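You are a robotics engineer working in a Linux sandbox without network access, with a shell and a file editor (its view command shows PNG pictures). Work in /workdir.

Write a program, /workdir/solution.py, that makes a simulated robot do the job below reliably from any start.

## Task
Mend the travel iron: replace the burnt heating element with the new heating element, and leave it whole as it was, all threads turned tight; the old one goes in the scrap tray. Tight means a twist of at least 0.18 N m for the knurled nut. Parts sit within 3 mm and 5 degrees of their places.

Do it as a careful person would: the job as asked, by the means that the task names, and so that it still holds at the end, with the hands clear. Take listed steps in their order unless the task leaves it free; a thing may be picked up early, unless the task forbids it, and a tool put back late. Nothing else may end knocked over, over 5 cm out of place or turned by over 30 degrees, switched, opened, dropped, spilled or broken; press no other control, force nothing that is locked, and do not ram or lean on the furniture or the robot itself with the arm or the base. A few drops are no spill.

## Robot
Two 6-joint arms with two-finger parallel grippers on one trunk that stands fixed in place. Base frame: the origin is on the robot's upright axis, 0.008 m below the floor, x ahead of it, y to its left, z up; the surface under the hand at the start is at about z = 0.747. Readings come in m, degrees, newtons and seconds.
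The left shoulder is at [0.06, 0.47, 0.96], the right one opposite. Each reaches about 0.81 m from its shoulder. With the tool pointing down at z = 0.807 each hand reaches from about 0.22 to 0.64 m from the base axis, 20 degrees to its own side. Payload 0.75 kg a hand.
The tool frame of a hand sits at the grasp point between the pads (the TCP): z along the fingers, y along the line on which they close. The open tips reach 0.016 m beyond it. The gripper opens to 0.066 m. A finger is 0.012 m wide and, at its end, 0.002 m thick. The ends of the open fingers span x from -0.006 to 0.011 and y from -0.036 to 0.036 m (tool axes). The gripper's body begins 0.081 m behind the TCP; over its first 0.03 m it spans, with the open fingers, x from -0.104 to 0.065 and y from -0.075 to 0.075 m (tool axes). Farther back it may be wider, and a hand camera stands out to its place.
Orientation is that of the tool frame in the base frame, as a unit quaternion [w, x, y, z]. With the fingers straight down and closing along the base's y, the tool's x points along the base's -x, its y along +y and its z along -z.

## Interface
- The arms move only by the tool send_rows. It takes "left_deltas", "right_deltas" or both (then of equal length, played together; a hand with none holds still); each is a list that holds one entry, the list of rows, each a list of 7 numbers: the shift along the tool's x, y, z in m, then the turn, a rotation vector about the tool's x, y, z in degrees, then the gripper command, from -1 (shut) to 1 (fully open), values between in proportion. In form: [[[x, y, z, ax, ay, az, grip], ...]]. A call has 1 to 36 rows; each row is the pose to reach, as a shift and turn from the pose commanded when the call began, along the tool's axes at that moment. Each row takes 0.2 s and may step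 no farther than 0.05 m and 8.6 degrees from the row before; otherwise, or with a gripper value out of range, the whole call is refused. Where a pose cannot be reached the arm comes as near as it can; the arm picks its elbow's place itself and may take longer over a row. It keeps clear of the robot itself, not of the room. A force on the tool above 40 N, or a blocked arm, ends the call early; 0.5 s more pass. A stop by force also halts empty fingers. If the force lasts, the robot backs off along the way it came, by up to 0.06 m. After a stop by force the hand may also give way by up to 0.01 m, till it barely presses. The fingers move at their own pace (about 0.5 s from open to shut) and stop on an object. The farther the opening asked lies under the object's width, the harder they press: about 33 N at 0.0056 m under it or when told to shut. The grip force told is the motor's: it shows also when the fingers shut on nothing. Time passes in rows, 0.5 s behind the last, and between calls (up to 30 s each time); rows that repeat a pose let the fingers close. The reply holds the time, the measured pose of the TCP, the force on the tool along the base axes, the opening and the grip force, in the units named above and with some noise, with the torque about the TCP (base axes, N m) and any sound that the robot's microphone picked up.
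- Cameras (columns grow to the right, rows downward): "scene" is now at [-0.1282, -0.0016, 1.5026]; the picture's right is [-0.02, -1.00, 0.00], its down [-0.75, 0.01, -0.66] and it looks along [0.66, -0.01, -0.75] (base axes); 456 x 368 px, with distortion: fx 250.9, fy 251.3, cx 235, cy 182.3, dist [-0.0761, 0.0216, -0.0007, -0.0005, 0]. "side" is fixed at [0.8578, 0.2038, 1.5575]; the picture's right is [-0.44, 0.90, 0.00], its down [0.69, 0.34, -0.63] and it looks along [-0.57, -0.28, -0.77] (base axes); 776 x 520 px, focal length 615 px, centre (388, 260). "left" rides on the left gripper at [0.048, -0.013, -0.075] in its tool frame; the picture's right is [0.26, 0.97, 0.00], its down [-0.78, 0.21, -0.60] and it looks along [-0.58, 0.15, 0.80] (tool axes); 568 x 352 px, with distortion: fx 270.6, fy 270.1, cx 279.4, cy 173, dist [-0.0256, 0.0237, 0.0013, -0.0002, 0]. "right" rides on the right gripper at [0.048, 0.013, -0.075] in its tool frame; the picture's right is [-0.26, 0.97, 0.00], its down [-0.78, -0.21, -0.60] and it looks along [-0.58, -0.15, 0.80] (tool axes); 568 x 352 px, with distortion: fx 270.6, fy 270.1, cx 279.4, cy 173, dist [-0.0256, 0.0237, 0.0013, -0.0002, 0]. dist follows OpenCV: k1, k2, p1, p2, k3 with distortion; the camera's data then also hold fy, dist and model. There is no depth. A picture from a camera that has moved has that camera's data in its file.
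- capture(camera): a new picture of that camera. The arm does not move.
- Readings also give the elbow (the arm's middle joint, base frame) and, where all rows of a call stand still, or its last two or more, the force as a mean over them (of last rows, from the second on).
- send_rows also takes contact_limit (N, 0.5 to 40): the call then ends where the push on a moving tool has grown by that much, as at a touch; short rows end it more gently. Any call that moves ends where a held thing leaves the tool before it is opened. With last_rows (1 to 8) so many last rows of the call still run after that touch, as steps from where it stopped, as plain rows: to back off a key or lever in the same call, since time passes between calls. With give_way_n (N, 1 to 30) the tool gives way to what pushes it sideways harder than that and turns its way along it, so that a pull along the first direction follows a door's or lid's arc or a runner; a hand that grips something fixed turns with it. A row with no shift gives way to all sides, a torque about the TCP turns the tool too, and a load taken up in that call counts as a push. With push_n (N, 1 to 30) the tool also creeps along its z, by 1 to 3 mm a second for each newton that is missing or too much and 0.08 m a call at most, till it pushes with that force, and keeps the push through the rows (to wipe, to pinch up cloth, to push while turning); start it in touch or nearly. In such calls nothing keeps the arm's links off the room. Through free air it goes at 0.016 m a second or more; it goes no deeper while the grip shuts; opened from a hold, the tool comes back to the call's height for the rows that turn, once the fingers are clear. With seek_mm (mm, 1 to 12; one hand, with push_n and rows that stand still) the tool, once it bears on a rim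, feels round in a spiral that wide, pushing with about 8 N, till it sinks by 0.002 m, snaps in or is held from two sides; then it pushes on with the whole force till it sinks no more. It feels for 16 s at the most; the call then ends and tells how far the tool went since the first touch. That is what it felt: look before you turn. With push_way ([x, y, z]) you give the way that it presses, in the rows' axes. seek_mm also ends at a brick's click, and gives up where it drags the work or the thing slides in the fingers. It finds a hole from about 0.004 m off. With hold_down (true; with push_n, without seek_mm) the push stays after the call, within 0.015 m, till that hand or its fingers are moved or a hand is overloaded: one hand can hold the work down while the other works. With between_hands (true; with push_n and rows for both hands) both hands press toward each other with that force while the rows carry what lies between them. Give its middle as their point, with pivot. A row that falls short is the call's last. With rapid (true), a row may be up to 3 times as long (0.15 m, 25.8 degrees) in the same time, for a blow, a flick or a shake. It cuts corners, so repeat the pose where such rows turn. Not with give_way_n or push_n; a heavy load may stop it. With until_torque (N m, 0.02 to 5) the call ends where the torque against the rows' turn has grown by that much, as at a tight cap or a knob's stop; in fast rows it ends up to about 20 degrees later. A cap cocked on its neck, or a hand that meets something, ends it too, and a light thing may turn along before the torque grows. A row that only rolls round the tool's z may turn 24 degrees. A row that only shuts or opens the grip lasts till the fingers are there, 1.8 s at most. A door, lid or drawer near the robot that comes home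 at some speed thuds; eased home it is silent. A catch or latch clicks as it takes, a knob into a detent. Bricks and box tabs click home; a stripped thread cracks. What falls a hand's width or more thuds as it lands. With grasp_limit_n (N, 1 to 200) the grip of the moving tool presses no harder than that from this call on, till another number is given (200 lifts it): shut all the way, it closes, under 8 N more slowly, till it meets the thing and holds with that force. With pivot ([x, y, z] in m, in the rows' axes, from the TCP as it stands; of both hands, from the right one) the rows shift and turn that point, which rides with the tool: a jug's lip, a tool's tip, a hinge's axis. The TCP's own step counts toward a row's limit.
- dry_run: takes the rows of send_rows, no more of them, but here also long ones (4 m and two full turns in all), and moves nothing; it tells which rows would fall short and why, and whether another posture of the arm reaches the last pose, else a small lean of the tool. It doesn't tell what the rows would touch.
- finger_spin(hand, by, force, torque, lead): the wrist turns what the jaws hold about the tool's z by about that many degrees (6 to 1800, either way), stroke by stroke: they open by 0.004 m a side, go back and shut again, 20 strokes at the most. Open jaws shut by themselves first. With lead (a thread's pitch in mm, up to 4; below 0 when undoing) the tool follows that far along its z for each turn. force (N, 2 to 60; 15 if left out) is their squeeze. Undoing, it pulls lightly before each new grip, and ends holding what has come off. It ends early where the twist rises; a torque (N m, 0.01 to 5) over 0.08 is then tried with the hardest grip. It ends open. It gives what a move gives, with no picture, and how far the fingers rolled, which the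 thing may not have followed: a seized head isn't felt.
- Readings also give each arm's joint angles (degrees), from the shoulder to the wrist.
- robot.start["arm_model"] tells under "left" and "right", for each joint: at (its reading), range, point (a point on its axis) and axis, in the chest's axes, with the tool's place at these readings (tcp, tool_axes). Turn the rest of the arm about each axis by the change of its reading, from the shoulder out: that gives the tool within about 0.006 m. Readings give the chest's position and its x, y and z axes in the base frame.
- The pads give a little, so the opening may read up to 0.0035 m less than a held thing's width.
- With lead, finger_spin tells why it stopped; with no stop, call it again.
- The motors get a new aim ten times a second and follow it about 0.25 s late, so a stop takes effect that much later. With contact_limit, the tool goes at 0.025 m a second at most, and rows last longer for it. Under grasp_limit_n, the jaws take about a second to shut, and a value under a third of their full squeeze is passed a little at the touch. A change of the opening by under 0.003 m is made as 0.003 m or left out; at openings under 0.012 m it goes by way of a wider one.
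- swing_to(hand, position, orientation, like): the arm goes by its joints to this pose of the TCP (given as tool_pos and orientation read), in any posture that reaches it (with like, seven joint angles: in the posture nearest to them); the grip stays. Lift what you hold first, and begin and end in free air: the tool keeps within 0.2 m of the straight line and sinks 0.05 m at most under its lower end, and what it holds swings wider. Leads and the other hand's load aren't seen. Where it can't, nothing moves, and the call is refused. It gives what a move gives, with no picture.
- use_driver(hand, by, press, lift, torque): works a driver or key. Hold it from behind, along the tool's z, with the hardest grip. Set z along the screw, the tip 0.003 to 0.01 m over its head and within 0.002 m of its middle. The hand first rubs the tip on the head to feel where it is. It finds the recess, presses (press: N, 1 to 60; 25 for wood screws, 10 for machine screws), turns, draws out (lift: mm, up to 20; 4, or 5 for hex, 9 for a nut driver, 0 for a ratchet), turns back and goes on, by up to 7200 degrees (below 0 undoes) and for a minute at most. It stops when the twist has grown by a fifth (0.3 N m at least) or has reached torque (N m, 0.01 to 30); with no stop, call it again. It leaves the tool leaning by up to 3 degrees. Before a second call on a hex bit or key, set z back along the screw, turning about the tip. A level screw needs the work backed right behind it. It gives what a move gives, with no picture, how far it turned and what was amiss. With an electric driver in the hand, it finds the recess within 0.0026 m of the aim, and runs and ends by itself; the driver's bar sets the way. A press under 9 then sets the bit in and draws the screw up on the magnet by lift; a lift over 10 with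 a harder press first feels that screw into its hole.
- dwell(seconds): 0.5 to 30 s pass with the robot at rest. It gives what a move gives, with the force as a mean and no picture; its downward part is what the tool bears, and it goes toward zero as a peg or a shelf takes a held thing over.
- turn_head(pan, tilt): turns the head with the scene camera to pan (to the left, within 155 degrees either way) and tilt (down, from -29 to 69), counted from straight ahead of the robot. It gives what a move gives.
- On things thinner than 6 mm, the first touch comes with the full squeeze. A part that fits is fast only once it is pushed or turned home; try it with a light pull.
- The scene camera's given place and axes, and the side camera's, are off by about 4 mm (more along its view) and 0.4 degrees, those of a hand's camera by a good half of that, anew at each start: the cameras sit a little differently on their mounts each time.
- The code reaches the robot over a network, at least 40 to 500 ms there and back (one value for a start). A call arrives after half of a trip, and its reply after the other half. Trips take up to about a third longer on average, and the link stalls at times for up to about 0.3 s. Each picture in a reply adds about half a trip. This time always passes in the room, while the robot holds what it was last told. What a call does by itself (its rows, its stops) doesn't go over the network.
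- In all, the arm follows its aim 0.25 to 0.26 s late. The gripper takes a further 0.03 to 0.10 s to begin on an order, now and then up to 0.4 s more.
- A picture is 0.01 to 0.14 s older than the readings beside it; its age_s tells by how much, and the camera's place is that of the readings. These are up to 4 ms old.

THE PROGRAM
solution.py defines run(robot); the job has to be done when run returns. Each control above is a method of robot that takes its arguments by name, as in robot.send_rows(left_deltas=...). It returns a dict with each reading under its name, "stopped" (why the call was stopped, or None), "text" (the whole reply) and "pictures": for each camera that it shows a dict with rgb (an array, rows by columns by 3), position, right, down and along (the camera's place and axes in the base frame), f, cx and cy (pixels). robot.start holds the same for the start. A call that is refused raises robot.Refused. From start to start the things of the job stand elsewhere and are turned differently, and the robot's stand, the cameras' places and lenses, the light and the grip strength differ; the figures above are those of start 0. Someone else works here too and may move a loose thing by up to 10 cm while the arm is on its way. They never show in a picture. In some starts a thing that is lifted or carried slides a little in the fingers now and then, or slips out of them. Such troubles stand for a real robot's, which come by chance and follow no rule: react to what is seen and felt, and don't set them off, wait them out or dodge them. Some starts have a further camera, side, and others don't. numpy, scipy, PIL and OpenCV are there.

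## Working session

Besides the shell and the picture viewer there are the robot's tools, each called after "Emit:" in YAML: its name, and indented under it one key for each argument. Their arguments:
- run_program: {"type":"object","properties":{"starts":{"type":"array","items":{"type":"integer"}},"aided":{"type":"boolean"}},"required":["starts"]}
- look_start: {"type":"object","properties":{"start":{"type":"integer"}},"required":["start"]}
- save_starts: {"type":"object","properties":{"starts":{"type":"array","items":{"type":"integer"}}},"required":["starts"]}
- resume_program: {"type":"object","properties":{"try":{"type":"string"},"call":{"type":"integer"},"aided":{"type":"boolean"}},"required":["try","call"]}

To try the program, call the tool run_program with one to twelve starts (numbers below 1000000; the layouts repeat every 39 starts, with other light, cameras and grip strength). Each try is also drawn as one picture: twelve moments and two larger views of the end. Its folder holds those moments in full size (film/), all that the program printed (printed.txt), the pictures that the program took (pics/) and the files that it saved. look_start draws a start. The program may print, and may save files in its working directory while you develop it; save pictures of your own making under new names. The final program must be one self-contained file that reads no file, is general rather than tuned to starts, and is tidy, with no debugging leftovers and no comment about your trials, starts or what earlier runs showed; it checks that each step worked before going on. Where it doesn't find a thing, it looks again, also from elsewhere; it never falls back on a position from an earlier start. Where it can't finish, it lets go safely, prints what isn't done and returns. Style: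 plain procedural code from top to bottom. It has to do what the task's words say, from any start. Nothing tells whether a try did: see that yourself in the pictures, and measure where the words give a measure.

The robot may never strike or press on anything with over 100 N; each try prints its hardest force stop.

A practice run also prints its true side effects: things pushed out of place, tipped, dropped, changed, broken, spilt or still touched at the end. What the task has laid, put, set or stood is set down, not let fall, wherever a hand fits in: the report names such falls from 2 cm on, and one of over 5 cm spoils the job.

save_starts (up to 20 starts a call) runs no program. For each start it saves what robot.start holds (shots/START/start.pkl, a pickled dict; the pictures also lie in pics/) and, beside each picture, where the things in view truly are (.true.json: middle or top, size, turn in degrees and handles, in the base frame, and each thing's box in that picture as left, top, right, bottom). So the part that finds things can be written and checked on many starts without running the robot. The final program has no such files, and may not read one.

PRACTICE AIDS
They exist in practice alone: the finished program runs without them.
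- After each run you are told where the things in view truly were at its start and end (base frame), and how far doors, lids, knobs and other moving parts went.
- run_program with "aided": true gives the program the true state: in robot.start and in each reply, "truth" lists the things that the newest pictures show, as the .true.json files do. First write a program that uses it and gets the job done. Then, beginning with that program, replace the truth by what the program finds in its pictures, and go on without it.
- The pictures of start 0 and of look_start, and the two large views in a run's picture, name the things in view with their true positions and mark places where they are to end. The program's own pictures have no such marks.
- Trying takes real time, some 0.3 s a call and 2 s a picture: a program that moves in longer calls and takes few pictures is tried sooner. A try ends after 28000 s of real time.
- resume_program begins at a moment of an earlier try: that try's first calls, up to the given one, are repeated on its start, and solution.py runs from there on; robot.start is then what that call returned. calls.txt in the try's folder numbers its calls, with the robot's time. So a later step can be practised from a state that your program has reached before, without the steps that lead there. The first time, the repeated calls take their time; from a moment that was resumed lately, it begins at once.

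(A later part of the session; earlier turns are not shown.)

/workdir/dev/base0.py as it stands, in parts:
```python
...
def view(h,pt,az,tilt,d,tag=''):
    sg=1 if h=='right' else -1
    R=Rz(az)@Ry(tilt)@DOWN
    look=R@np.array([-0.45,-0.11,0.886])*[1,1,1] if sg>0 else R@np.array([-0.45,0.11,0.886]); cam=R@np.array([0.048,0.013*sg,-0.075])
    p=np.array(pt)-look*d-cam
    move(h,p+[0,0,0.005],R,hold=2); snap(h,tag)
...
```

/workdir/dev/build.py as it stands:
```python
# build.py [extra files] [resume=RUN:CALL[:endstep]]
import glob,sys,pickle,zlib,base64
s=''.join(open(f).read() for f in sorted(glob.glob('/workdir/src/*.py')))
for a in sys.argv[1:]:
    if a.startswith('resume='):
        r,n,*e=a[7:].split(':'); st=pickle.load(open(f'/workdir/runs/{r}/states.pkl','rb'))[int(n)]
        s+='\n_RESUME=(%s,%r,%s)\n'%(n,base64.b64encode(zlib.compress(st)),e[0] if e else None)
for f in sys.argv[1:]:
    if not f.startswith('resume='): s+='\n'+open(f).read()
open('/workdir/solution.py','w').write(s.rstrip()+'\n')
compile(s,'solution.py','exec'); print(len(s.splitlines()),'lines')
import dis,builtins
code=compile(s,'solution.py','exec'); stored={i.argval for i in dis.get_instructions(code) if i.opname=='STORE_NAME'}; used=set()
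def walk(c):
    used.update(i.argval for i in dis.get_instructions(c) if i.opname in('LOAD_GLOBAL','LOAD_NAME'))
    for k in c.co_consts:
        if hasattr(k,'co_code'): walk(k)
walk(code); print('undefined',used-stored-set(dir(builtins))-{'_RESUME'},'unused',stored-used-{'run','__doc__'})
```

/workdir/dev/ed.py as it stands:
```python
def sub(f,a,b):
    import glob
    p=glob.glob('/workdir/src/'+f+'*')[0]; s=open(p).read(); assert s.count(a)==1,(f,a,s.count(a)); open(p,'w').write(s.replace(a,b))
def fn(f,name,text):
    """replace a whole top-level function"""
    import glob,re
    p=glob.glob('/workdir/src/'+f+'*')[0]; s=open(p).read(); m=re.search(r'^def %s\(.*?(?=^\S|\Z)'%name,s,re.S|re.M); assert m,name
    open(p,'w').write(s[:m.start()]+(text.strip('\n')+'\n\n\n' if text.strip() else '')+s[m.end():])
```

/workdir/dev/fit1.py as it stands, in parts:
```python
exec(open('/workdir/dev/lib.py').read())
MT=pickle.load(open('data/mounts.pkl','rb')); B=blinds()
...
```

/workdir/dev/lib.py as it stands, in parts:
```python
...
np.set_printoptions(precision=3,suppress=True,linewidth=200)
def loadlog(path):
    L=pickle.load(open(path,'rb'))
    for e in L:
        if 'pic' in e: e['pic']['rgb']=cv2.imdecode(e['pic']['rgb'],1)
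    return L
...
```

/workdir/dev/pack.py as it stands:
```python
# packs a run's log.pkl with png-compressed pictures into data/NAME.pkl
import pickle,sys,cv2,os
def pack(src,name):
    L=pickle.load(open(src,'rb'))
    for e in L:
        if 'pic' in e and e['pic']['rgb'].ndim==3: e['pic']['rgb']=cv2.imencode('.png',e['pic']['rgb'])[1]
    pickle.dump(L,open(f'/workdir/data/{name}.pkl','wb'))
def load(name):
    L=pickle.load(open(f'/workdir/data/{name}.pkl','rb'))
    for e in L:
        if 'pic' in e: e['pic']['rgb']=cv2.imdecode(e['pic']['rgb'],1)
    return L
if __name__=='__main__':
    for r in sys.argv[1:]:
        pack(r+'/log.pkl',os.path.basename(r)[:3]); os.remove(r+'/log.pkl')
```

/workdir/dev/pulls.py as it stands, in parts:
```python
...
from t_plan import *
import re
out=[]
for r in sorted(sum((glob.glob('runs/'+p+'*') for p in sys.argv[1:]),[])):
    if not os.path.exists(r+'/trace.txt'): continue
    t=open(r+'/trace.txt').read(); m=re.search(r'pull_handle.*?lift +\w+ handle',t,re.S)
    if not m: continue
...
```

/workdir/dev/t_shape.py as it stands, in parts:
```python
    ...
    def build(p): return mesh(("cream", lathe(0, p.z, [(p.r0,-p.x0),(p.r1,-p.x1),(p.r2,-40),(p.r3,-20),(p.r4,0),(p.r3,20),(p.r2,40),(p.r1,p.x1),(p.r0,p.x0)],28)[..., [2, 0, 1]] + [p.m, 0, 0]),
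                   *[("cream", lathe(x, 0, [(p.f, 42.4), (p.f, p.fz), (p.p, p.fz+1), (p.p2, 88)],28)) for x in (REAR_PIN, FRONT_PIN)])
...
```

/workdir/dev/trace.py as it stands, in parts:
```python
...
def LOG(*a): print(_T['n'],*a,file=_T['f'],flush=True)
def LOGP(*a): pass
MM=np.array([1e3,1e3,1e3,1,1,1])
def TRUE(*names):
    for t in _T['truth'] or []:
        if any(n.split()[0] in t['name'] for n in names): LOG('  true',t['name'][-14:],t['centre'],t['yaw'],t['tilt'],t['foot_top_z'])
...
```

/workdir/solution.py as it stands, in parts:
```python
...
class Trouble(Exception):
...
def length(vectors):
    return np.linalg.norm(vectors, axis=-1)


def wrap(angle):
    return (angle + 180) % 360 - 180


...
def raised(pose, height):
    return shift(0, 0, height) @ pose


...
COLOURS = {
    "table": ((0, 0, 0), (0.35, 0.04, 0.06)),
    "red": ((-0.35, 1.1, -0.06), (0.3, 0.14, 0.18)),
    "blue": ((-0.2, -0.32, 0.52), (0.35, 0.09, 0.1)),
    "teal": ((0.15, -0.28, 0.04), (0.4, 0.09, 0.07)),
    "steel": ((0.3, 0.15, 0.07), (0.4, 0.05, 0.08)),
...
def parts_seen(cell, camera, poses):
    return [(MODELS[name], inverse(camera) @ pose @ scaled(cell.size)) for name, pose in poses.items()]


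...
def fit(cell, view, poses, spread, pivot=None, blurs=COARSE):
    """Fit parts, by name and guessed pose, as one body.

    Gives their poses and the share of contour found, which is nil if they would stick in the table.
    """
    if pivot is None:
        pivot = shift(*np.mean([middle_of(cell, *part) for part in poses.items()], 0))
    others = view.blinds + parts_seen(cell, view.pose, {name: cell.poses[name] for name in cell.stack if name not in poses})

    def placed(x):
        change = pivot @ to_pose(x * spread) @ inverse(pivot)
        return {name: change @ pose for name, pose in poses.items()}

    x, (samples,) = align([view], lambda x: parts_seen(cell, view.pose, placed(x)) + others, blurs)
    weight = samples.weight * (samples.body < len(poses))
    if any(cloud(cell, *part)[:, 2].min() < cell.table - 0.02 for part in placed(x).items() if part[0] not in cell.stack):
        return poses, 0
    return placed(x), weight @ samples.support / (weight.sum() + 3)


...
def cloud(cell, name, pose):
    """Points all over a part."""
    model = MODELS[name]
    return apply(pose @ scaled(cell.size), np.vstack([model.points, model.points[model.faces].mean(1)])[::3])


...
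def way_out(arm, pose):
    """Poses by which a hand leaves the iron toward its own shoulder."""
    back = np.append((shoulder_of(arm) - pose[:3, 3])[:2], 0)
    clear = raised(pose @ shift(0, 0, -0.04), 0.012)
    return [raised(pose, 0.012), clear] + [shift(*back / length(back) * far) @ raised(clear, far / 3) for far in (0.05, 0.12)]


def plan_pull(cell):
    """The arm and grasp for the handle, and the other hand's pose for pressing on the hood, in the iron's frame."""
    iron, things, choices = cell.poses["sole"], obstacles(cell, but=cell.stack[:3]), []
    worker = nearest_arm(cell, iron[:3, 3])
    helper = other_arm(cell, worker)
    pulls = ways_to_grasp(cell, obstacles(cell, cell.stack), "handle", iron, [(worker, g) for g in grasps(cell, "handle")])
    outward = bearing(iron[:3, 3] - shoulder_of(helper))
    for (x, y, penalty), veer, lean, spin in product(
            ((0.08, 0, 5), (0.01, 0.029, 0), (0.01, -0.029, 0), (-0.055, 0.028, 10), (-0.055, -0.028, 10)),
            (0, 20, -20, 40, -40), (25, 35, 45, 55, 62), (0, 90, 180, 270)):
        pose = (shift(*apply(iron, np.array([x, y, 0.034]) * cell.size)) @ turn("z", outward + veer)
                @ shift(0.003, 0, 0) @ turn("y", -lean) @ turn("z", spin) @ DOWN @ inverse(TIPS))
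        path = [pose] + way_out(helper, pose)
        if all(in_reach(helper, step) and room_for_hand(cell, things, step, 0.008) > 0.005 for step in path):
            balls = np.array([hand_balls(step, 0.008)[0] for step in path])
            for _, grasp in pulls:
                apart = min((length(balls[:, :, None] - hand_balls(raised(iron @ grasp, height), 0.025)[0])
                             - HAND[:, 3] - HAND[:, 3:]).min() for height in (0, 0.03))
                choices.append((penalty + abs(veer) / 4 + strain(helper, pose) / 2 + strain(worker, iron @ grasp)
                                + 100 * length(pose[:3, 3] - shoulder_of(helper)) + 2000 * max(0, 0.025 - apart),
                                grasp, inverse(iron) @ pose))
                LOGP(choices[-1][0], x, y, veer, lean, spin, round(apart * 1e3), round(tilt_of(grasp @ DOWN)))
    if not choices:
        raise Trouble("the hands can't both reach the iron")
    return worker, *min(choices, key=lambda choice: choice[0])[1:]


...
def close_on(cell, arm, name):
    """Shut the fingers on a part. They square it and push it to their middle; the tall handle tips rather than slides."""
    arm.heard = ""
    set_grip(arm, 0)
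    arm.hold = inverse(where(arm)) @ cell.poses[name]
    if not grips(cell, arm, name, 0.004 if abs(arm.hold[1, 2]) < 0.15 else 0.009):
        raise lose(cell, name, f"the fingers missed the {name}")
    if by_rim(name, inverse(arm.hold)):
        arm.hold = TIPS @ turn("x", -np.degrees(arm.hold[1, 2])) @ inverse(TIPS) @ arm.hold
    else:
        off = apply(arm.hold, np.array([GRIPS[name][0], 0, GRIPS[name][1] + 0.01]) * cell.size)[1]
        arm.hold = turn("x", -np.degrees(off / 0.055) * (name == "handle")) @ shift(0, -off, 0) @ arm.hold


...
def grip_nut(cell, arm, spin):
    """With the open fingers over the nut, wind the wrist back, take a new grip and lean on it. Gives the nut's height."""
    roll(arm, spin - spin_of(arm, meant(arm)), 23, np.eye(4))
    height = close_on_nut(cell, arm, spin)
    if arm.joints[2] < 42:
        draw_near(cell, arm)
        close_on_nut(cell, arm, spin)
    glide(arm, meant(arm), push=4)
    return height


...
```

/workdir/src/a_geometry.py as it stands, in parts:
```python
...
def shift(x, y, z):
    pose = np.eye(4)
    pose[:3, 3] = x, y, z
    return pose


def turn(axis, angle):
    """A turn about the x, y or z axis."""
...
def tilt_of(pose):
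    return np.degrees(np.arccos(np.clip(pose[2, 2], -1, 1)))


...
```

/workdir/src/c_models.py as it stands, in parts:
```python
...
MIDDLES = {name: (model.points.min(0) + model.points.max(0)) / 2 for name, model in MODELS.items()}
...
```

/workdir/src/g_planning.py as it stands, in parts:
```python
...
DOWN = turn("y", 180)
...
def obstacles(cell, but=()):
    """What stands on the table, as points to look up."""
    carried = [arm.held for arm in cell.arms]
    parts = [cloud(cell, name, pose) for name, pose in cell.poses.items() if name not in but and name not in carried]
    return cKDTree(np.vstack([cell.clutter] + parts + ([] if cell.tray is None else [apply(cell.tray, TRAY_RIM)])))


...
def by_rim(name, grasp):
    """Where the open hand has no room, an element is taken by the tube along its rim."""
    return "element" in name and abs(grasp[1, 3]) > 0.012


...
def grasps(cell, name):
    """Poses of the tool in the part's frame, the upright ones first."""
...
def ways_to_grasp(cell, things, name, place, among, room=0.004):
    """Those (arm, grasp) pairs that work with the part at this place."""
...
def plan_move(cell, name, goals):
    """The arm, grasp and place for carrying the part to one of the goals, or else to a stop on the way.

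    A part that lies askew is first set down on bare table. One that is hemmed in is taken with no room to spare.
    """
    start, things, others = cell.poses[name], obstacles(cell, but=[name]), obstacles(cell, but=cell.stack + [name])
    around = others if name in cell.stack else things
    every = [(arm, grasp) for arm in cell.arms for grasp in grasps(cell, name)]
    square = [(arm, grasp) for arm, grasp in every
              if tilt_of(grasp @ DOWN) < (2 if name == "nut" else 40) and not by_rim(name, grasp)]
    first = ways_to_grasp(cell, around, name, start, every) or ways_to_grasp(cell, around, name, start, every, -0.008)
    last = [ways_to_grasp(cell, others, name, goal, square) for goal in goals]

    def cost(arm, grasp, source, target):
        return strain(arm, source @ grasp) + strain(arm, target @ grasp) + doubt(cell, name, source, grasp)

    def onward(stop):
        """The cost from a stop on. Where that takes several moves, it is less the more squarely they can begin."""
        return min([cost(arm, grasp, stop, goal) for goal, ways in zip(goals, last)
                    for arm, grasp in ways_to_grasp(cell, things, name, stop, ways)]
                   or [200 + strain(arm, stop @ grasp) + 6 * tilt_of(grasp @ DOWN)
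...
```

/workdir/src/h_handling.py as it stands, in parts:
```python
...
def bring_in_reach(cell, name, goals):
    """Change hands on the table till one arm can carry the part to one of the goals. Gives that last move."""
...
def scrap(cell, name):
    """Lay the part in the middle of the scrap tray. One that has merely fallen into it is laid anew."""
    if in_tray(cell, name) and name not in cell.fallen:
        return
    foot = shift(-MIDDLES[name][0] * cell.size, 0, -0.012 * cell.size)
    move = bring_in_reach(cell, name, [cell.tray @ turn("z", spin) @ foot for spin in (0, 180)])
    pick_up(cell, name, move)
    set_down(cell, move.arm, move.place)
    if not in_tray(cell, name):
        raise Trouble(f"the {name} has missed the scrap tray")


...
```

View /tmp/z.png

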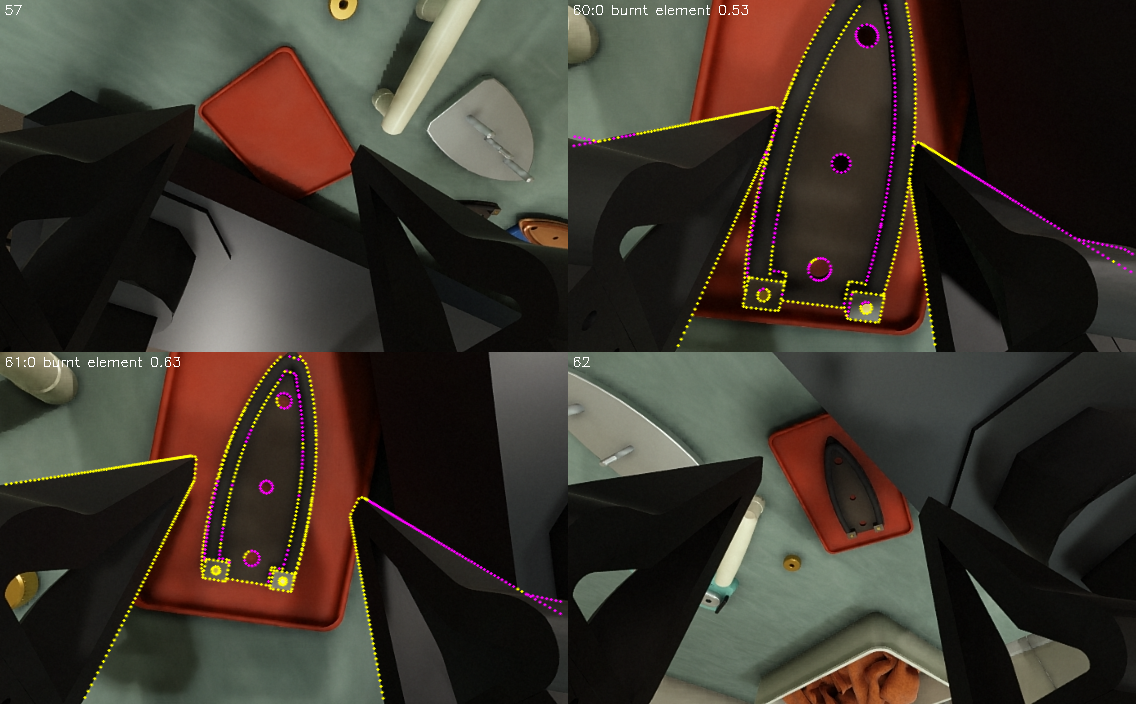

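```bash
cd /workdir && cat > /tmp/e.py <<'EOF'
import sys; sys.path.insert(0,'dev')
from ed import *
sub('g','''    first = ways_to_grasp(cell, around, name, start, every) or ways_to_grasp(cell, around, name, start, every, -0.008)
    last = [ways_to_grasp(cell, others, name, goal, square) for goal in goals]
''','''    first, *last = [ways_to_grasp(cell, near, name, place, among) or ways_to_grasp(cell, near, name, place, among, -0.008)
                    for near, place, among in [(around, start, every)] + [(others, goal, square) for goal in goals]]
''')
sub('g','One that is hemmed in is taken with no room to spare.','Where it is hemmed in, no room is spared.')
sub('h','''    move = bring_in_reach(cell, name, [cell.tray @ turn("z", spin) @ foot for spin in (0, 180)])
''','''    off_beam = shift(np.clip(0.265 - cell.tray[0, 3], 0, 0.012), 0, 0)
    move = bring_in_reach(cell, name, [off_beam @ cell.tray @ turn("z", spin) @ foot for spin in (0, 180)])
''')
EOF
python3 /tmp/e.py; cat > /tmp/t.py <<'EOF'
import sys; sys.path.insert(0,'/workdir/dev')
from lib import *
import lib; lib.LOG=lib.LOGP=lambda *a:None
S=pickle.load(open('runs/048_start835/states.pkl','rb'))
name='burnt element'
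i,cell=pickle.loads(S[268]); cell.clutter=cell.clutter[:0]; cell.poses={k:v for k,v in cell.poses.items() if k in cell.stack}
foot = shift(-MIDDLES[name][0] * cell.size, 0, -0.012 * cell.size)
sq=[(arm, g) for arm in cell.arms for g in grasps(cell, name) if tilt_of(g@DOWN)<40 and not by_rim(name,g)]
for x in (0.21,0.22,0.235,0.25,0.55,0.6):
  print('x',x)
  for y in (0.1,0.25,0.35,0.42,0.5):
    out=[]
    for yaw in (-50,-70,-90,-110,-130):
        cell.tray=shift(x,y,cell.table+0.005)@turn('z',yaw)
        off_beam = shift(np.clip(0.265 - cell.tray[0, 3], 0, 0.012), 0, 0)
        o=obstacles(cell,but=cell.stack)
        out.append('%d/%d'%tuple(sum(len(ways_to_grasp(cell,o,name,off_beam@cell.tray@turn('z',s)@foot,sq,r)) for s in(0,180)) for r in(0.004,-0.008)))
    print('   y',y,*out)
EOF
python3 /tmp/t.py
```

```text
x 0.21
   y 0.1 0/21 0/0 0/0 0/0 0/13
   y 0.25 0/8 0/0 0/0 0/0 0/13
   y 0.35 0/8 0/0 0/0 0/0 0/13
   y 0.42 0/9 0/0 0/0 0/0 0/11
   y 0.5 0/11 0/0 0/0 0/0 0/9
x 0.22
   y 0.1 10/24 0/13 0/0 0/9 7/19
   y 0.25 4/10 0/5 0/0 0/9 7/18
   y 0.35 4/10 0/5 0/0 0/9 7/18
   y 0.42 5/14 0/7 0/0 0/7 7/16
   y 0.5 7/16 0/7 0/0 0/7 5/14
x 0.235
   y 0.1 18/28 11/27 0/44 8/29 16/29
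   y 0.25 8/12 6/16 0/32 8/26 16/25
   y 0.35 11/16 8/20 0/31 8/26 16/25
   y 0.42 14/19 8/24 0/31 8/26 16/25
   y 0.5 16/23 8/26 0/31 8/25 16/21
x 0.25
   y 0.1 17/25 20/28 38/50 22/38 22/34
   y 0.25 10/12 18/22 28/36 20/32 20/28
   y 0.35 16/18 20/26 28/34 20/32 20/28
   y 0.42 18/20 20/32 28/36 20/32 20/28
   y 0.5 20/28 20/32 28/36 20/32 20/24
x 0.55
   y 0.1 11/11 11/11 10/10 0/0 0/0
   y 0.25 26/26 28/28 32/32 36/36 33/33
   y 0.35 30/30 33/33 36/36 36/36 36/36
   y 0.42 32/32 36/36 36/36 36/36 36/36
   y 0.5 36/36 36/36 36/36 36/36 32/32
x 0.6
   y 0.1 7/7 6/6 0/0 0/0 0/0
   y 0.25 18/18 19/19 22/22 24/24 22/22
   y 0.35 25/25 28/28 32/32 36/36 28/28
   y 0.42 27/27 30/30 36/36 32/32 28/28
   y 0.5 28/28 32/32 36/36 32/32 28/28
```

```bash
cd /workdir && cat src/a_geometry.py src/b_mesh.py src/c_models.py src/d_vision.py
```

```text
"""Mend the travel iron: swap its burnt heating element for the new one.

The iron is a stack on the three pins of its sole plate: element, hood, knurled
nut, handle. The arms' readings are too rough for these fits, so every part is
located by laying the contours of a model over the hand cameras' pictures.

Poses are 4 x 4 matrices in metres; angles are in degrees.
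"""
from contextlib import suppress
from itertools import cycle, islice, product
from types import SimpleNamespace as Record

import cv2
import numpy as np
from scipy.optimize import least_squares
from scipy.spatial import cKDTree
from scipy.spatial.transform import Rotation

UP = np.array([0.0, 0.0, 1.0])
HANDS = ("left", "right")


class Trouble(Exception):
    """A step could not be done."""


# ---------------------------------------------------------------- poses

def shift(x, y, z):
    pose = np.eye(4)
    pose[:3, 3] = x, y, z
    return pose


def turn(axis, angle):
    """A turn about the x, y or z axis."""
    i, j = {"x": (1, 2), "y": (2, 0), "z": (0, 1)}[axis]
    c, s = np.cos(np.radians(angle)), np.sin(np.radians(angle))
    pose = np.eye(4)
    pose[i, i], pose[i, j], pose[j, i], pose[j, j] = c, -s, s, c
    return pose


def to_pose(step):
    """The pose given by a shift and a rotation vector."""
    pose = shift(*step[:3])
    pose[:3, :3] = cv2.Rodrigues(np.radians(np.asarray(step[3:6], float)))[0]
    return pose


def to_step(pose):
    return np.r_[pose[:3, 3], Rotation.from_matrix(pose[:3, :3]).as_rotvec(degrees=True)]


def inverse(pose):
    return np.linalg.inv(pose)


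def scaled(size):
    return np.diag([size, size, size, 1.0])


def apply(pose, points):
    return np.asarray(points) @ pose[:3, :3].T + pose[:3, 3]


def length(vectors):
    return np.linalg.norm(vectors, axis=-1)


def wrap(angle):
    return (angle + 180) % 360 - 180


def bearing(vector):
    return np.degrees(np.arctan2(vector[1], vector[0]))


def yaw_of(pose):
    return bearing(pose[:2, 0])


def tilt_of(pose):
    return np.degrees(np.arccos(np.clip(pose[2, 2], -1, 1)))


def raised(pose, height):
    return shift(0, 0, height) @ pose


def gap(pose, goal):
    """Shift and turn from pose to goal, along the base axes."""
    return np.r_[goal[:3, 3] - pose[:3, 3], to_step(goal @ inverse(pose))[3:]]


def nudged(pose, step):
    """The pose after a shift, and a turn about its own origin, along the base axes."""
    return shift(*pose[:3, 3]) @ to_pose(step) @ shift(*-pose[:3, 3]) @ pose


# ---------------------------------------------------------------- models

def mesh(*solids):
    """Join solids, each (material, rings in mm[, rings that show as creases])."""
    points, faces, face_stuff, edges, sides, creased = [], [], [], [], [], []
    for stuff, rings, *creases in solids:
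        rings = np.array(rings, float) / 1000
        m, n = rings.shape[:2]
        index = sum(map(len, points)) + np.arange(m * n).reshape(m, n)
        onward, ahead = np.roll(index, -1, 1), np.roll(rings, -1, 1)
        points += [rings.reshape(-1, 3), rings[[0, -1]].mean(1)]
        hubs = np.repeat(index.max() + np.array([[1], [2]]), n, 1)
        for corners in ((index[:-1], onward[:-1], onward[1:]), (index[:-1], onward[1:], index[1:]),
                        (onward[0], index[0], hubs[0]), (index[-1], onward[-1], hubs[1])):
            faces.append(np.stack(corners, -1).reshape(-1, 3))
            face_stuff += [list(COLOURS).index(stuff)] * len(faces[-1])
        caps = np.cross(rings, ahead).sum(1, keepdims=True).repeat(n, 1)
        walls = np.cross(ahead[1:] - rings[:-1], rings[1:] - ahead[:-1])
        normals = np.concatenate([-caps[:1], walls, caps[-1:]])
        edges += [np.stack([index, onward], -1), np.stack([index[:-1], index[1:]], -1)]
        sides += [np.stack([normals[:-1], normals[1:]], 2), np.stack([walls, np.roll(walls, 1, 1)], 2)]
        creased += [np.repeat(np.isin(np.arange(m), creases), n), np.zeros((m - 1) * n, bool)]
    return Record(points=np.vstack(points), faces=np.vstack(faces), stuff=np.array(face_stuff),
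                  edges=np.vstack([e.reshape(-1, 2) for e in edges]), creased=np.concatenate(creased),
                  sides=np.vstack([s.reshape(-1, 2, 3) for s in sides]))


def lathe(x, y, profile, corners=20):
    """Rings about an upright axis, from (radius, z) pairs."""
    a = np.arange(corners) * 2 * np.pi / corners
    return np.array([np.c_[x + r * np.cos(a), y + r * np.sin(a), np.full(corners, z)] for r, z in profile])


def rounded_box(x0, x1, y0, y1, radius, z, corners=4):
    a = np.linspace(0, np.pi / 2, corners)
    hubs = [(x1 - radius, y1 - radius), (x0 + radius, y1 - radius),
            (x0 + radius, y0 + radius), (x1 - radius, y0 + radius)]
    return np.vstack([np.c_[x + radius * np.cos(a + i * np.pi / 2), y + radius * np.sin(a + i * np.pi / 2),
                            np.full(corners, z)] for i, (x, y) in enumerate(hubs)])


def flank(heel, nose, half, z, belly, power, waist, tip, corner):
    """The right half of a flat-iron outline, from the heel to the nose."""
    rear, front = np.linspace(heel + corner, belly, 4)[:-1], np.linspace(belly, nose, 14)
    rear_half = half * (1 - waist * ((belly - rear) / (belly - heel)) ** 2)
    front_half = half - (half - tip) * ((front - belly) / (nose - belly)) ** power
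    x = np.r_[heel, rear, front]
    return np.c_[x, -np.r_[rear_half[0] - corner, rear_half, front_half], np.full(len(x), z)]


def outline(*shape):
    side = flank(*shape)
    return np.vstack([side, side[::-1] * [1, -1, 1]])


def tube(path, radius):
    along = np.gradient(path, axis=0)
    across = np.cross(UP, along / length(along)[:, None])
    a = np.arange(10)[:, None] * np.pi / 5
    return [p + radius * (np.cos(a) * side + np.sin(a) * UP) for p, side in zip(path, across)]


# Tint of each material against the table (see tint): mean and spread. Things lie on the first three.
COLOURS = {
    "table": ((0, 0, 0), (0.35, 0.04, 0.06)),
    "red": ((-0.35, 1.1, -0.06), (0.3, 0.14, 0.18)),
    "blue": ((-0.2, -0.32, 0.52), (0.35, 0.09, 0.1)),
    "teal": ((0.15, -0.28, 0.04), (0.4, 0.09, 0.07)),
    "steel": ((0.3, 0.15, 0.07), (0.4, 0.05, 0.08)),
    "brass": ((-0.3, 0.4, -0.95), (0.4, 0.13, 0.3)),
    "cream": ((0.4, 0.145, -0.02), (0.33, 0.045, 0.07)),
    "copper": ((-0.05, 0.55, -0.33), (0.5, 0.17, 0.19)),
    "cloth": ((-0.45, 0.85, -0.7), (0.5, 0.16, 0.3)),
    "soot": ((-0.95, 0.27, 0.04), (0.3, 0.1, 0.1)),
    "black": ((-1.5, 0.14, 0.05), (0.4, 0.15, 0.15)),
    "hole": ((-0.6, 0.1, 0.1), (0.4, 0.4, 0.4)),
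    "bore": ((-1.6, 0.35, -0.7), (0.4, 0.4, 0.6)),
}
TINTS, TINT_SPREADS = (np.array(column) for column in zip(*COLOURS.values()))
STUFF = Record(**{name: number for number, name in enumerate(COLOURS)})
ALIKE = np.array([[any({a, b} <= kin for kin in ({a}, {"copper", "brass", "cloth"}, {"cream", "steel"}, {"soot", "black"}))
                   for a in COLOURS] for b in COLOURS])
TABLE_TINT = np.array([4.7, -0.11, -0.13])
REAR_PIN, FRONT_PIN = -43.4, 52.5


def iron_outline(heel, nose, half, z):
    return outline(heel, nose, half, z, heel + 0.228 * (nose - heel), 2.73, 0.129, 3.2, 6.3)


def holes(z, outer, middle):
    return [("hole", lathe(x, 0, [(r, z), (r, z + 0.05)], 14))
            for x, r in ((REAR_PIN, outer), (0, middle), (FRONT_PIN, outer))]


def element_model(metal, ceramic):
    plate = [outline(-57.8, 81.9, 29.5, z, -28.5, 2.57, 0.089, 3.5, 2.6) for z in (12.1, 15.6)]
    rim = tube(outline(-47.6, 72.2, 24.2, 19.4, -21.4, 2.4, 0.063, 5, 0)[1:-1], 4.1)
    blocks = [(ceramic, [rounded_box(-57.3, -46.6, y - 6.4, y + 6.4, 0.5, z, 2) for z in (15.6, 24.4)], 1)
              for y in (-19.1, 19.1)]
    contacts = [("brass", lathe(-51.9, y, [(2.1, 24.4), (2.1, 25.5)], 10)) for y in (-19.1, 19.1)]
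    return mesh((metal, plate), (metal, rim), *blocks, *contacts, *holes(15.6, 4.6, 3.8))


def finger_model(side):
    wedge = np.array([[(28.4, 7.3, -65.6), (28.4, 28.5, -65.6), (-28.1, 28.5, -65.6), (-28.1, 7.3, -65.6)],
                      [(9.4, 0.1, 16), (9.4, 2.1, 16), (-0.4, 2.1, 16), (-0.4, 0.1, 16)]])
    hub = lathe(-44, 0, [(20, 9), (20, 45)], 12)[..., [1, 2, 0]]
    return mesh(*[("black", (rings * [1, side, 1])[:, ::side]) for rings in (wedge, hub)])


# All parts share one frame, in which they sit assembled: origin under the stud, x to the nose, z up.
MODELS = {
    "sole": mesh(("steel", [iron_outline(-72.8, 106.8, 44.8, 0), iron_outline(-73, 107, 45, 10.5),
                            iron_outline(-71.5, 105.5, 43.5, 12)], 1),
                 ("steel", lathe(0, 0, [(3.05, 11), (3.05, 55.5), (2, 57)], 12), 2),
                 *[("steel", lathe(x, 0, [(4.1, 11), (4.1, 54.1), (2.3, 55.9)], 12), 2)
                   for x in (REAR_PIN, FRONT_PIN)]),
    "burnt element": element_model("soot", "soot"),
    "new element": element_model("copper", "cream"),
    "hood": mesh(("teal", [iron_outline(-71.5, 105.5, 43.5, 12.1), iron_outline(-70.6, 102.5, 41.6, 28.1),
                           iron_outline(-69.7, 96.1, 40.6, 30)]),
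                 ("steel", [rounded_box(-60.6 + c, 69.8 - c, c - 16, 16 - c, 14.2 - c, z, 6)
                            for c, z in ((0, 40.1), (0, 40.8), (0.9, 41.7))]),
                 ("black", [rounded_box(-67.2, -62.6, -19.7, 19.7, 1, z, 2) for z in (30, 45.7)]),
                 *holes(41.7, 4.7, 4.1)),
    "nut": mesh(("brass", lathe(0, 0, [(12.3, 42), (12.8, 42.5), (12.8, 54.5), (12.3, 55)], 28), 3),
                ("bore", lathe(0, 0, [(3.8, 55), (3.8, 55.05)], 14))),
    "handle": mesh(("cream", lathe(0, 94.35, [(6.9, -64.7), (11.25, -60.4), (12.65, -20), (12.65, 20),
                                              (11.25, 60.4), (6.9, 64.7)], 28)[..., [2, 0, 1]] + [4.5, 0, 0]),
                   *[("cream", lathe(x, 0, [(11.6, 42.4), (11.6, 57.7), (11, 58.7), (9.5, 88)]))
                     for x in (REAR_PIN, FRONT_PIN)]),
}
MIDDLES = {name: (model.points.min(0) + model.points.max(0)) / 2 for name, model in MODELS.items()}
# The ways in which a part can lie on the table.
FACES = {name: [np.eye(4)] for name in MODELS}
FACES["handle"] += [turn("x", 91), turn("x", -91)]
FINGERS = {side: finger_model(side) for side in (1, -1)}


# ---------------------------------------------------------------- pictures

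# From how many pixels away an edge draws a contour, round by round of a fit.
COARSE, FINE = (10, 6, 4, 2, 1.5, 1), (3, 2, 1.5, 1)


def make_view(picture):
    """A picture with its camera's pose (as read) and lens."""
    pose = shift(*picture["position"])
    axes = np.array([picture["right"], picture["down"], picture["along"]], float).T
    pose[:3, :3] = Rotation.from_matrix(axes).as_matrix()
    rgb = np.asarray(picture["rgb"], np.float32)
    lens = np.array([[picture["f"], 0, picture["cx"]], [0, picture.get("fy", picture["f"]), picture["cy"]], [0, 0, 1]])
    return Record(pose=pose, rgb=cv2.GaussianBlur(rgb, (0, 0), 0.6), lens=lens,
                  dist=np.array(picture.get("dist", np.zeros(5)), float))


def to_pixels(view, points):
    """Project points that are given in the camera's frame."""
    x, y = (points[..., i] / np.maximum(points[..., 2], 0.005) for i in (0, 1))
    k1, k2, p1, p2, k3 = view.dist
    rr = np.minimum(x * x + y * y, 3)
    gain = 1 + rr * (k1 + rr * (k2 + rr * k3))
    bent = np.stack([x * gain + 2 * p1 * x * y + p2 * (rr + 2 * x * x),
                     y * gain + p1 * (rr + 2 * y * y) + 2 * p2 * x * y], -1)
    return bent * view.lens.diagonal()[:2] + view.lens[:2, 2] - 0.5


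def on_level(view, pixels, height):
    """Where the rays through these pixels meet a level plane."""
    flat = cv2.undistortPoints(np.array(pixels, float).reshape(-1, 1, 2) + 0.5, view.lens, view.dist)[:, 0]
    rays = np.c_[flat, np.ones(len(flat))] @ view.pose[:3, :3].T
    return view.pose[:3, 3] + rays * ((height - view.pose[2, 3]) / np.minimum(rays[:, 2:], -1e-3))


def in_picture(view, pixels, margin=3):
    return ((pixels > margin) & (pixels < np.array(view.rgb.shape[1::-1]) - 1 - margin)).all(-1)


def tint(rgb):
    """Log brightness, redness and blueness: their differences don't depend on the light's colour."""
    r, g, b = np.moveaxis(np.log(rgb + 8), -1, 0)
    return np.stack([(r + g + b) / 3, r - g, b - g], -1)


def cast_rays(rays, bodies):
    """Depth and material along each ray (x/z, y/z). Bodies are (model, pose in the camera's frame)."""
    corners = np.vstack([apply(pose, model.points)[model.faces] for model, pose in bodies])
    stuff = np.concatenate([model.stuff for model, _ in bodies])
    flat = corners[..., :2] / np.maximum(corners[..., 2:], 0.003)
    a, b = flat[:, 1] - flat[:, 0], flat[:, 2] - flat[:, 0]
    area = a[:, 0] * b[:, 1] - a[:, 1] * b[:, 0]
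    front = np.flatnonzero((area < -1e-12) & (corners[..., 2] > 0.003).all(1))
    low, high = flat[front].min(1).astype(np.float32).T, flat[front].max(1).astype(np.float32).T
    x, y = rays.astype(np.float32).T[..., None]
    ray, face = np.nonzero((x >= low[0]) & (x <= high[0]) & (y >= low[1]) & (y <= high[1]))
    face = front[face]
    d = rays[ray] - flat[face, 0]
    u = (d[:, 0] * b[face, 1] - d[:, 1] * b[face, 0]) / area[face]
    v = (a[face, 0] * d[:, 1] - a[face, 1] * d[:, 0]) / area[face]
    shares = np.c_[1 - u - v, u, v]
    nearness = (shares / corners[face, :, 2]).sum(1)
    order = np.argsort(nearness)
    order = order[shares[order].min(1) >= 0]
    depth, seen = np.full(len(rays), 9.0), np.zeros(len(rays), int)
    depth[ray[order]], seen[ray[order]] = 1 / nearness[order], stuff[face[order]]
    return depth, seen


def contours(view, bodies):
    """Sample the visible contours of the bodies."""
    clouds = [apply(pose, model.points) for model, pose in bodies]
    starts = np.cumsum([0] + [len(c) for c in clouds])
    points, ends = np.vstack(clouds), []
    for (model, pose), start in zip(bodies, starts):
        sight = inverse(pose)[:3, 3] - model.points[model.edges].mean(1)
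        facing = np.einsum("esk,ek->es", model.sides, sight) > 0
        ends.append(model.edges[(facing.sum(1) == 1) | (model.creased & facing.any(1))] + start)
    ends = np.vstack(ends)
    ends = ends[(points[ends, 2] > 0.01).all(1)]
    span = length(np.diff(to_pixels(view, points[ends]), axis=1)[:, 0]).clip(1e-6, 600) / 5
    counts = np.ceil(span).astype(int)
    edge = np.repeat(np.arange(len(ends)), counts)
    share = ((np.arange(len(edge)) - (np.cumsum(counts) - counts)[edge] + 0.5) / counts[edge])[:, None]
    a, b = points[ends[edge, 0]], points[ends[edge, 1]]
    spot = a + share * (b - a)
    keep = np.flatnonzero(in_picture(view, to_pixels(view, spot)) & (span[edge] > 0.05))
    spot, onward = spot[keep], (spot + 0.01 * (b - a))[keep]
    pixel = to_pixels(view, spot)
    normal = (to_pixels(view, onward) - pixel)[:, ::-1] * [1, -1]
    normal /= length(normal)[:, None] + 1e-12
    rays = spot[:, :2] / spot[:, 2:]
    depth, seen = cast_rays(np.vstack([rays - 0.001 * normal, rays + 0.001 * normal]), bodies)
    shown = depth.reshape(2, -1).max(0) > spot[:, 2] - 0.0006
    keep = keep[shown]
    return Record(ends=ends[edge[keep]], share=share[keep], weight=(span / counts)[edge[keep]], pixel=pixel[shown],
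                  normal=normal[shown], stuff=seen.reshape(2, -1).T[shown],
                  body=np.searchsorted(starts, ends[edge[keep], 0], "right") - 1)


def find_edges(view, samples, reach):
    """Offsets of the picture's edges across each sample, and how well each fits the two materials."""
    steps = np.arange(-reach - 3, reach + 4)
    tangent = samples.normal[:, ::-1] * [1, -1]
    line = samples.pixel[:, None] + steps[:, None] * samples.normal[:, None]
    profile = np.mean([cv2.remap(view.rgb, (line + side * tangent[:, None]).astype(np.float32), None,
                                 cv2.INTER_LINEAR, borderMode=cv2.BORDER_REPLICATE) for side in (-1.2, 0, 1.2)], 0)
    change = profile[:, 2:] - profile[:, :-2]
    slope = length(change - 0.6 * change.mean(-1, keepdims=True))
    before, here, after = slope[:, 1:-3], slope[:, 2:-2], slope[:, 3:-1]
    peak = (here > before) & (here >= after)
    offset = steps[3:-3] + np.where(peak, 0.5 * (before - after) / np.minimum(before - 2 * here + after, -1e-6), 0)
    tints = tint(profile)
    ground = length((tints[:, :, None] - TABLE_TINT - TINTS[:3])[..., 1:]).argmin(-1)
    glare = (tints[..., 0] > 5) & (tints[..., 2] > -0.6)
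    sides = samples.stuff.T[..., None]
    stuff = np.where(glare & (sides == STUFF.brass), STUFF.cream, np.where(sides == STUFF.table, ground, sides))
    near, far = stuff[0, :, 1:-5], stuff[1, :, 5:-1]
    expected, variance = TINTS[far] - TINTS[near], TINT_SPREADS[far] ** 2 + TINT_SPREADS[near] ** 2
    distinct = np.sqrt((expected ** 2 / variance).sum(-1))
    agreement = ((tints[:, 5:-1] - tints[:, 1:-5]) * expected / variance).sum(-1) / (distinct + 1e-6)
    likeness = 1 / (1 + np.exp(np.clip(-4 * np.minimum(distinct, 1.5) * (agreement - 0.15 * distinct), -30, 30)))
    contrast = here / (0.035 * profile[:, 3:-3].mean(-1) + 2.5)
    return offset, peak * likeness * contrast ** 2 / (1 + contrast ** 2)


def sample_pixels(view, bodies, samples):
    points = np.vstack([apply(pose, model.points) for model, pose in bodies])
    a, b = points[samples.ends[:, 0]], points[samples.ends[:, 1]]
    return to_pixels(view, a + samples.share * (b - a))


def align(views, arrange, blurs=COARSE):
    """Fit six unknowns, counted in their own standard deviations, to the edges in the views.

    arrange gives the bodies for any values of them. Gives the values and, for
    each view, the contour samples with how well each one lies on an edge.
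    """
    x = np.zeros(6)
    for blur in blurs:
        bodies, varied = arrange(x), [arrange(x + nudge) for nudge in 0.01 * np.eye(6)]
        found = [contours(view, bodies) for view in views]
        for view, s in zip(views, found):
            s.offset, s.fit = find_edges(view, s, int(3 * blur + 2)) if len(s.pixel) else np.zeros((2, 0, 1))
            s.slope = np.stack([((sample_pixels(view, v, s) - s.pixel) * s.normal).sum(1) * 100 for v in varied], 1)
        step = np.zeros(6)
        for width in np.linspace(blur, 0.7 * blur, 6):
            information, pull = np.eye(6), -x
            for s in found:
                near = s.fit * np.exp(-0.5 * ((s.offset - (s.slope @ step)[:, None]) / width) ** 2)
                s.support = near.sum(1) / (near.sum(1) + 0.15)
                trust = s.weight * s.support / (1 + width ** 2)
                information += s.slope.T @ (s.slope * trust[:, None])
                pull = pull + s.slope.T @ (trust * (near * s.offset).sum(1) / (near.sum(1) + 1e-9))
            step = np.linalg.solve(information, pull)
        x = x + step
    return x, found
```

```bash
cd /workdir && cat > /tmp/e.py <<'EOF'
import sys; sys.path.insert(0,'dev')
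from ed import *
sub('a','''def wrap(angle):
    return (angle + 180) % 360 - 180


''','')
t=open('dev/trace.py').read(); open('dev/trace.py','w').write(t.replace('def LOGP','def wrap(a): return (a+180)%360-180\ndef LOGP',1))
t=open('dev/lib.py').read(); open('dev/lib.py','w').write(t.replace('def loadlog','def wrap(a): return (a+180)%360-180\ndef loadlog',1))
t=open('dev/build.py').read(); open('dev/build.py','w').write(t.replace("for a in sys.argv[1:]:\n","import re\nif len(sys.argv)==1: s=re.sub(r'(?m)^ *(LOG|LOGP|TRUE)\\(.*\\n','',s)\nfor a in sys.argv[1:]:\n",1))
EOF
python3 /tmp/e.py; python3 dev/build.py; grep -n "LOG\|TRUE\|MM\b\|open(" solution.py; awk 'length>120' solution.py | wc -l; awk 'length>120{print FILENAME":"FNR":"length}' src/*; python3 -m pyflakes solution.py 2>&1 | head -3
```

```text
1681 lines
undefined set() unused set()
8
src/c_models.py:19:123
src/f_seeing.py:47:124
src/f_seeing.py:55:122
src/g_planning.py:201:122
src/g_planning.py:238:126
src/g_planning.py:246:123
src/h_handling.py:64:122
src/h_handling.py:223:122
src/h_handling.py:318:131
python3.13: No module named pyflakes
```

```bash
cd /workdir && cat > /tmp/e.py <<'EOF'
import sys; sys.path.insert(0,'dev')
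from ed import *
sub('c','''ALIKE = np.array([[any({a, b} <= kin for kin in ({a}, {"copper", "brass", "cloth"}, {"cream", "steel"}, {"soot", "black"}))
                   for a in COLOURS] for b in COLOURS])
''','''KINDRED = ({"copper", "brass", "cloth"}, {"cream", "steel"}, {"soot", "black"})
ALIKE = np.array([[a == b or any({a, b} <= kin for kin in KINDRED) for a in COLOURS] for b in COLOURS])
''')
sub('f','''    others = view.blinds + parts_seen(cell, view.pose, {name: cell.poses[name] for name in cell.stack if name not in poses})
''','''    fixed = {name: cell.poses[name] for name in cell.stack if name not in poses}
    others = view.blinds + parts_seen(cell, view.pose, fixed)
''')
sub('f','''    if any(cloud(cell, *part)[:, 2].min() < cell.table - 0.02 for part in placed(x).items() if part[0] not in cell.stack):
        return poses, 0
''','''    for name, pose in placed(x).items():
        if name not in cell.stack and cloud(cell, name, pose)[:, 2].min() < cell.table - 0.02:
            return poses, 0
''')
sub('g','''    first, *last = [ways_to_grasp(cell, near, name, place, among) or ways_to_grasp(cell, near, name, place, among, -0.008)
''','''    first, *last = [ways_to_grasp(cell, near, name, place, among)
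                    or ways_to_grasp(cell, near, name, place, among, -0.008)
''')
sub('g','''    return [raised(pose, 0.012), clear] + [shift(*back / length(back) * far) @ raised(clear, far / 3) for far in (0.05, 0.12)]
''','''    return [raised(pose, 0.012)] + [shift(*back / length(back) * far) @ raised(clear, far / 3)
                                    for far in (0, 0.05, 0.12)]
''')
sub('g','''    pulls = ways_to_grasp(cell, obstacles(cell, cell.stack), "handle", iron, [(worker, g) for g in grasps(cell, "handle")])
''','''    pulls = ways_to_grasp(cell, obstacles(cell, but=cell.stack), "handle", iron,
                          [(worker, grasp) for grasp in grasps(cell, "handle")])
''')
sub('h','They square it and push it to their middle; the tall handle tips rather than slides.','They square it and push it to their middle; the tall handle tips instead.')
sub('h',"take a new grip and lean on it. Gives the nut's height.","take a new grip and lean on it. Gives its height.")
EOF
python3 /tmp/e.py; python3 dev/build.py; awk 'length>120' solution.py | wc -l; cp solution.py old/final1.py
```

```text
1686 lines
undefined set() unused set()
0
```

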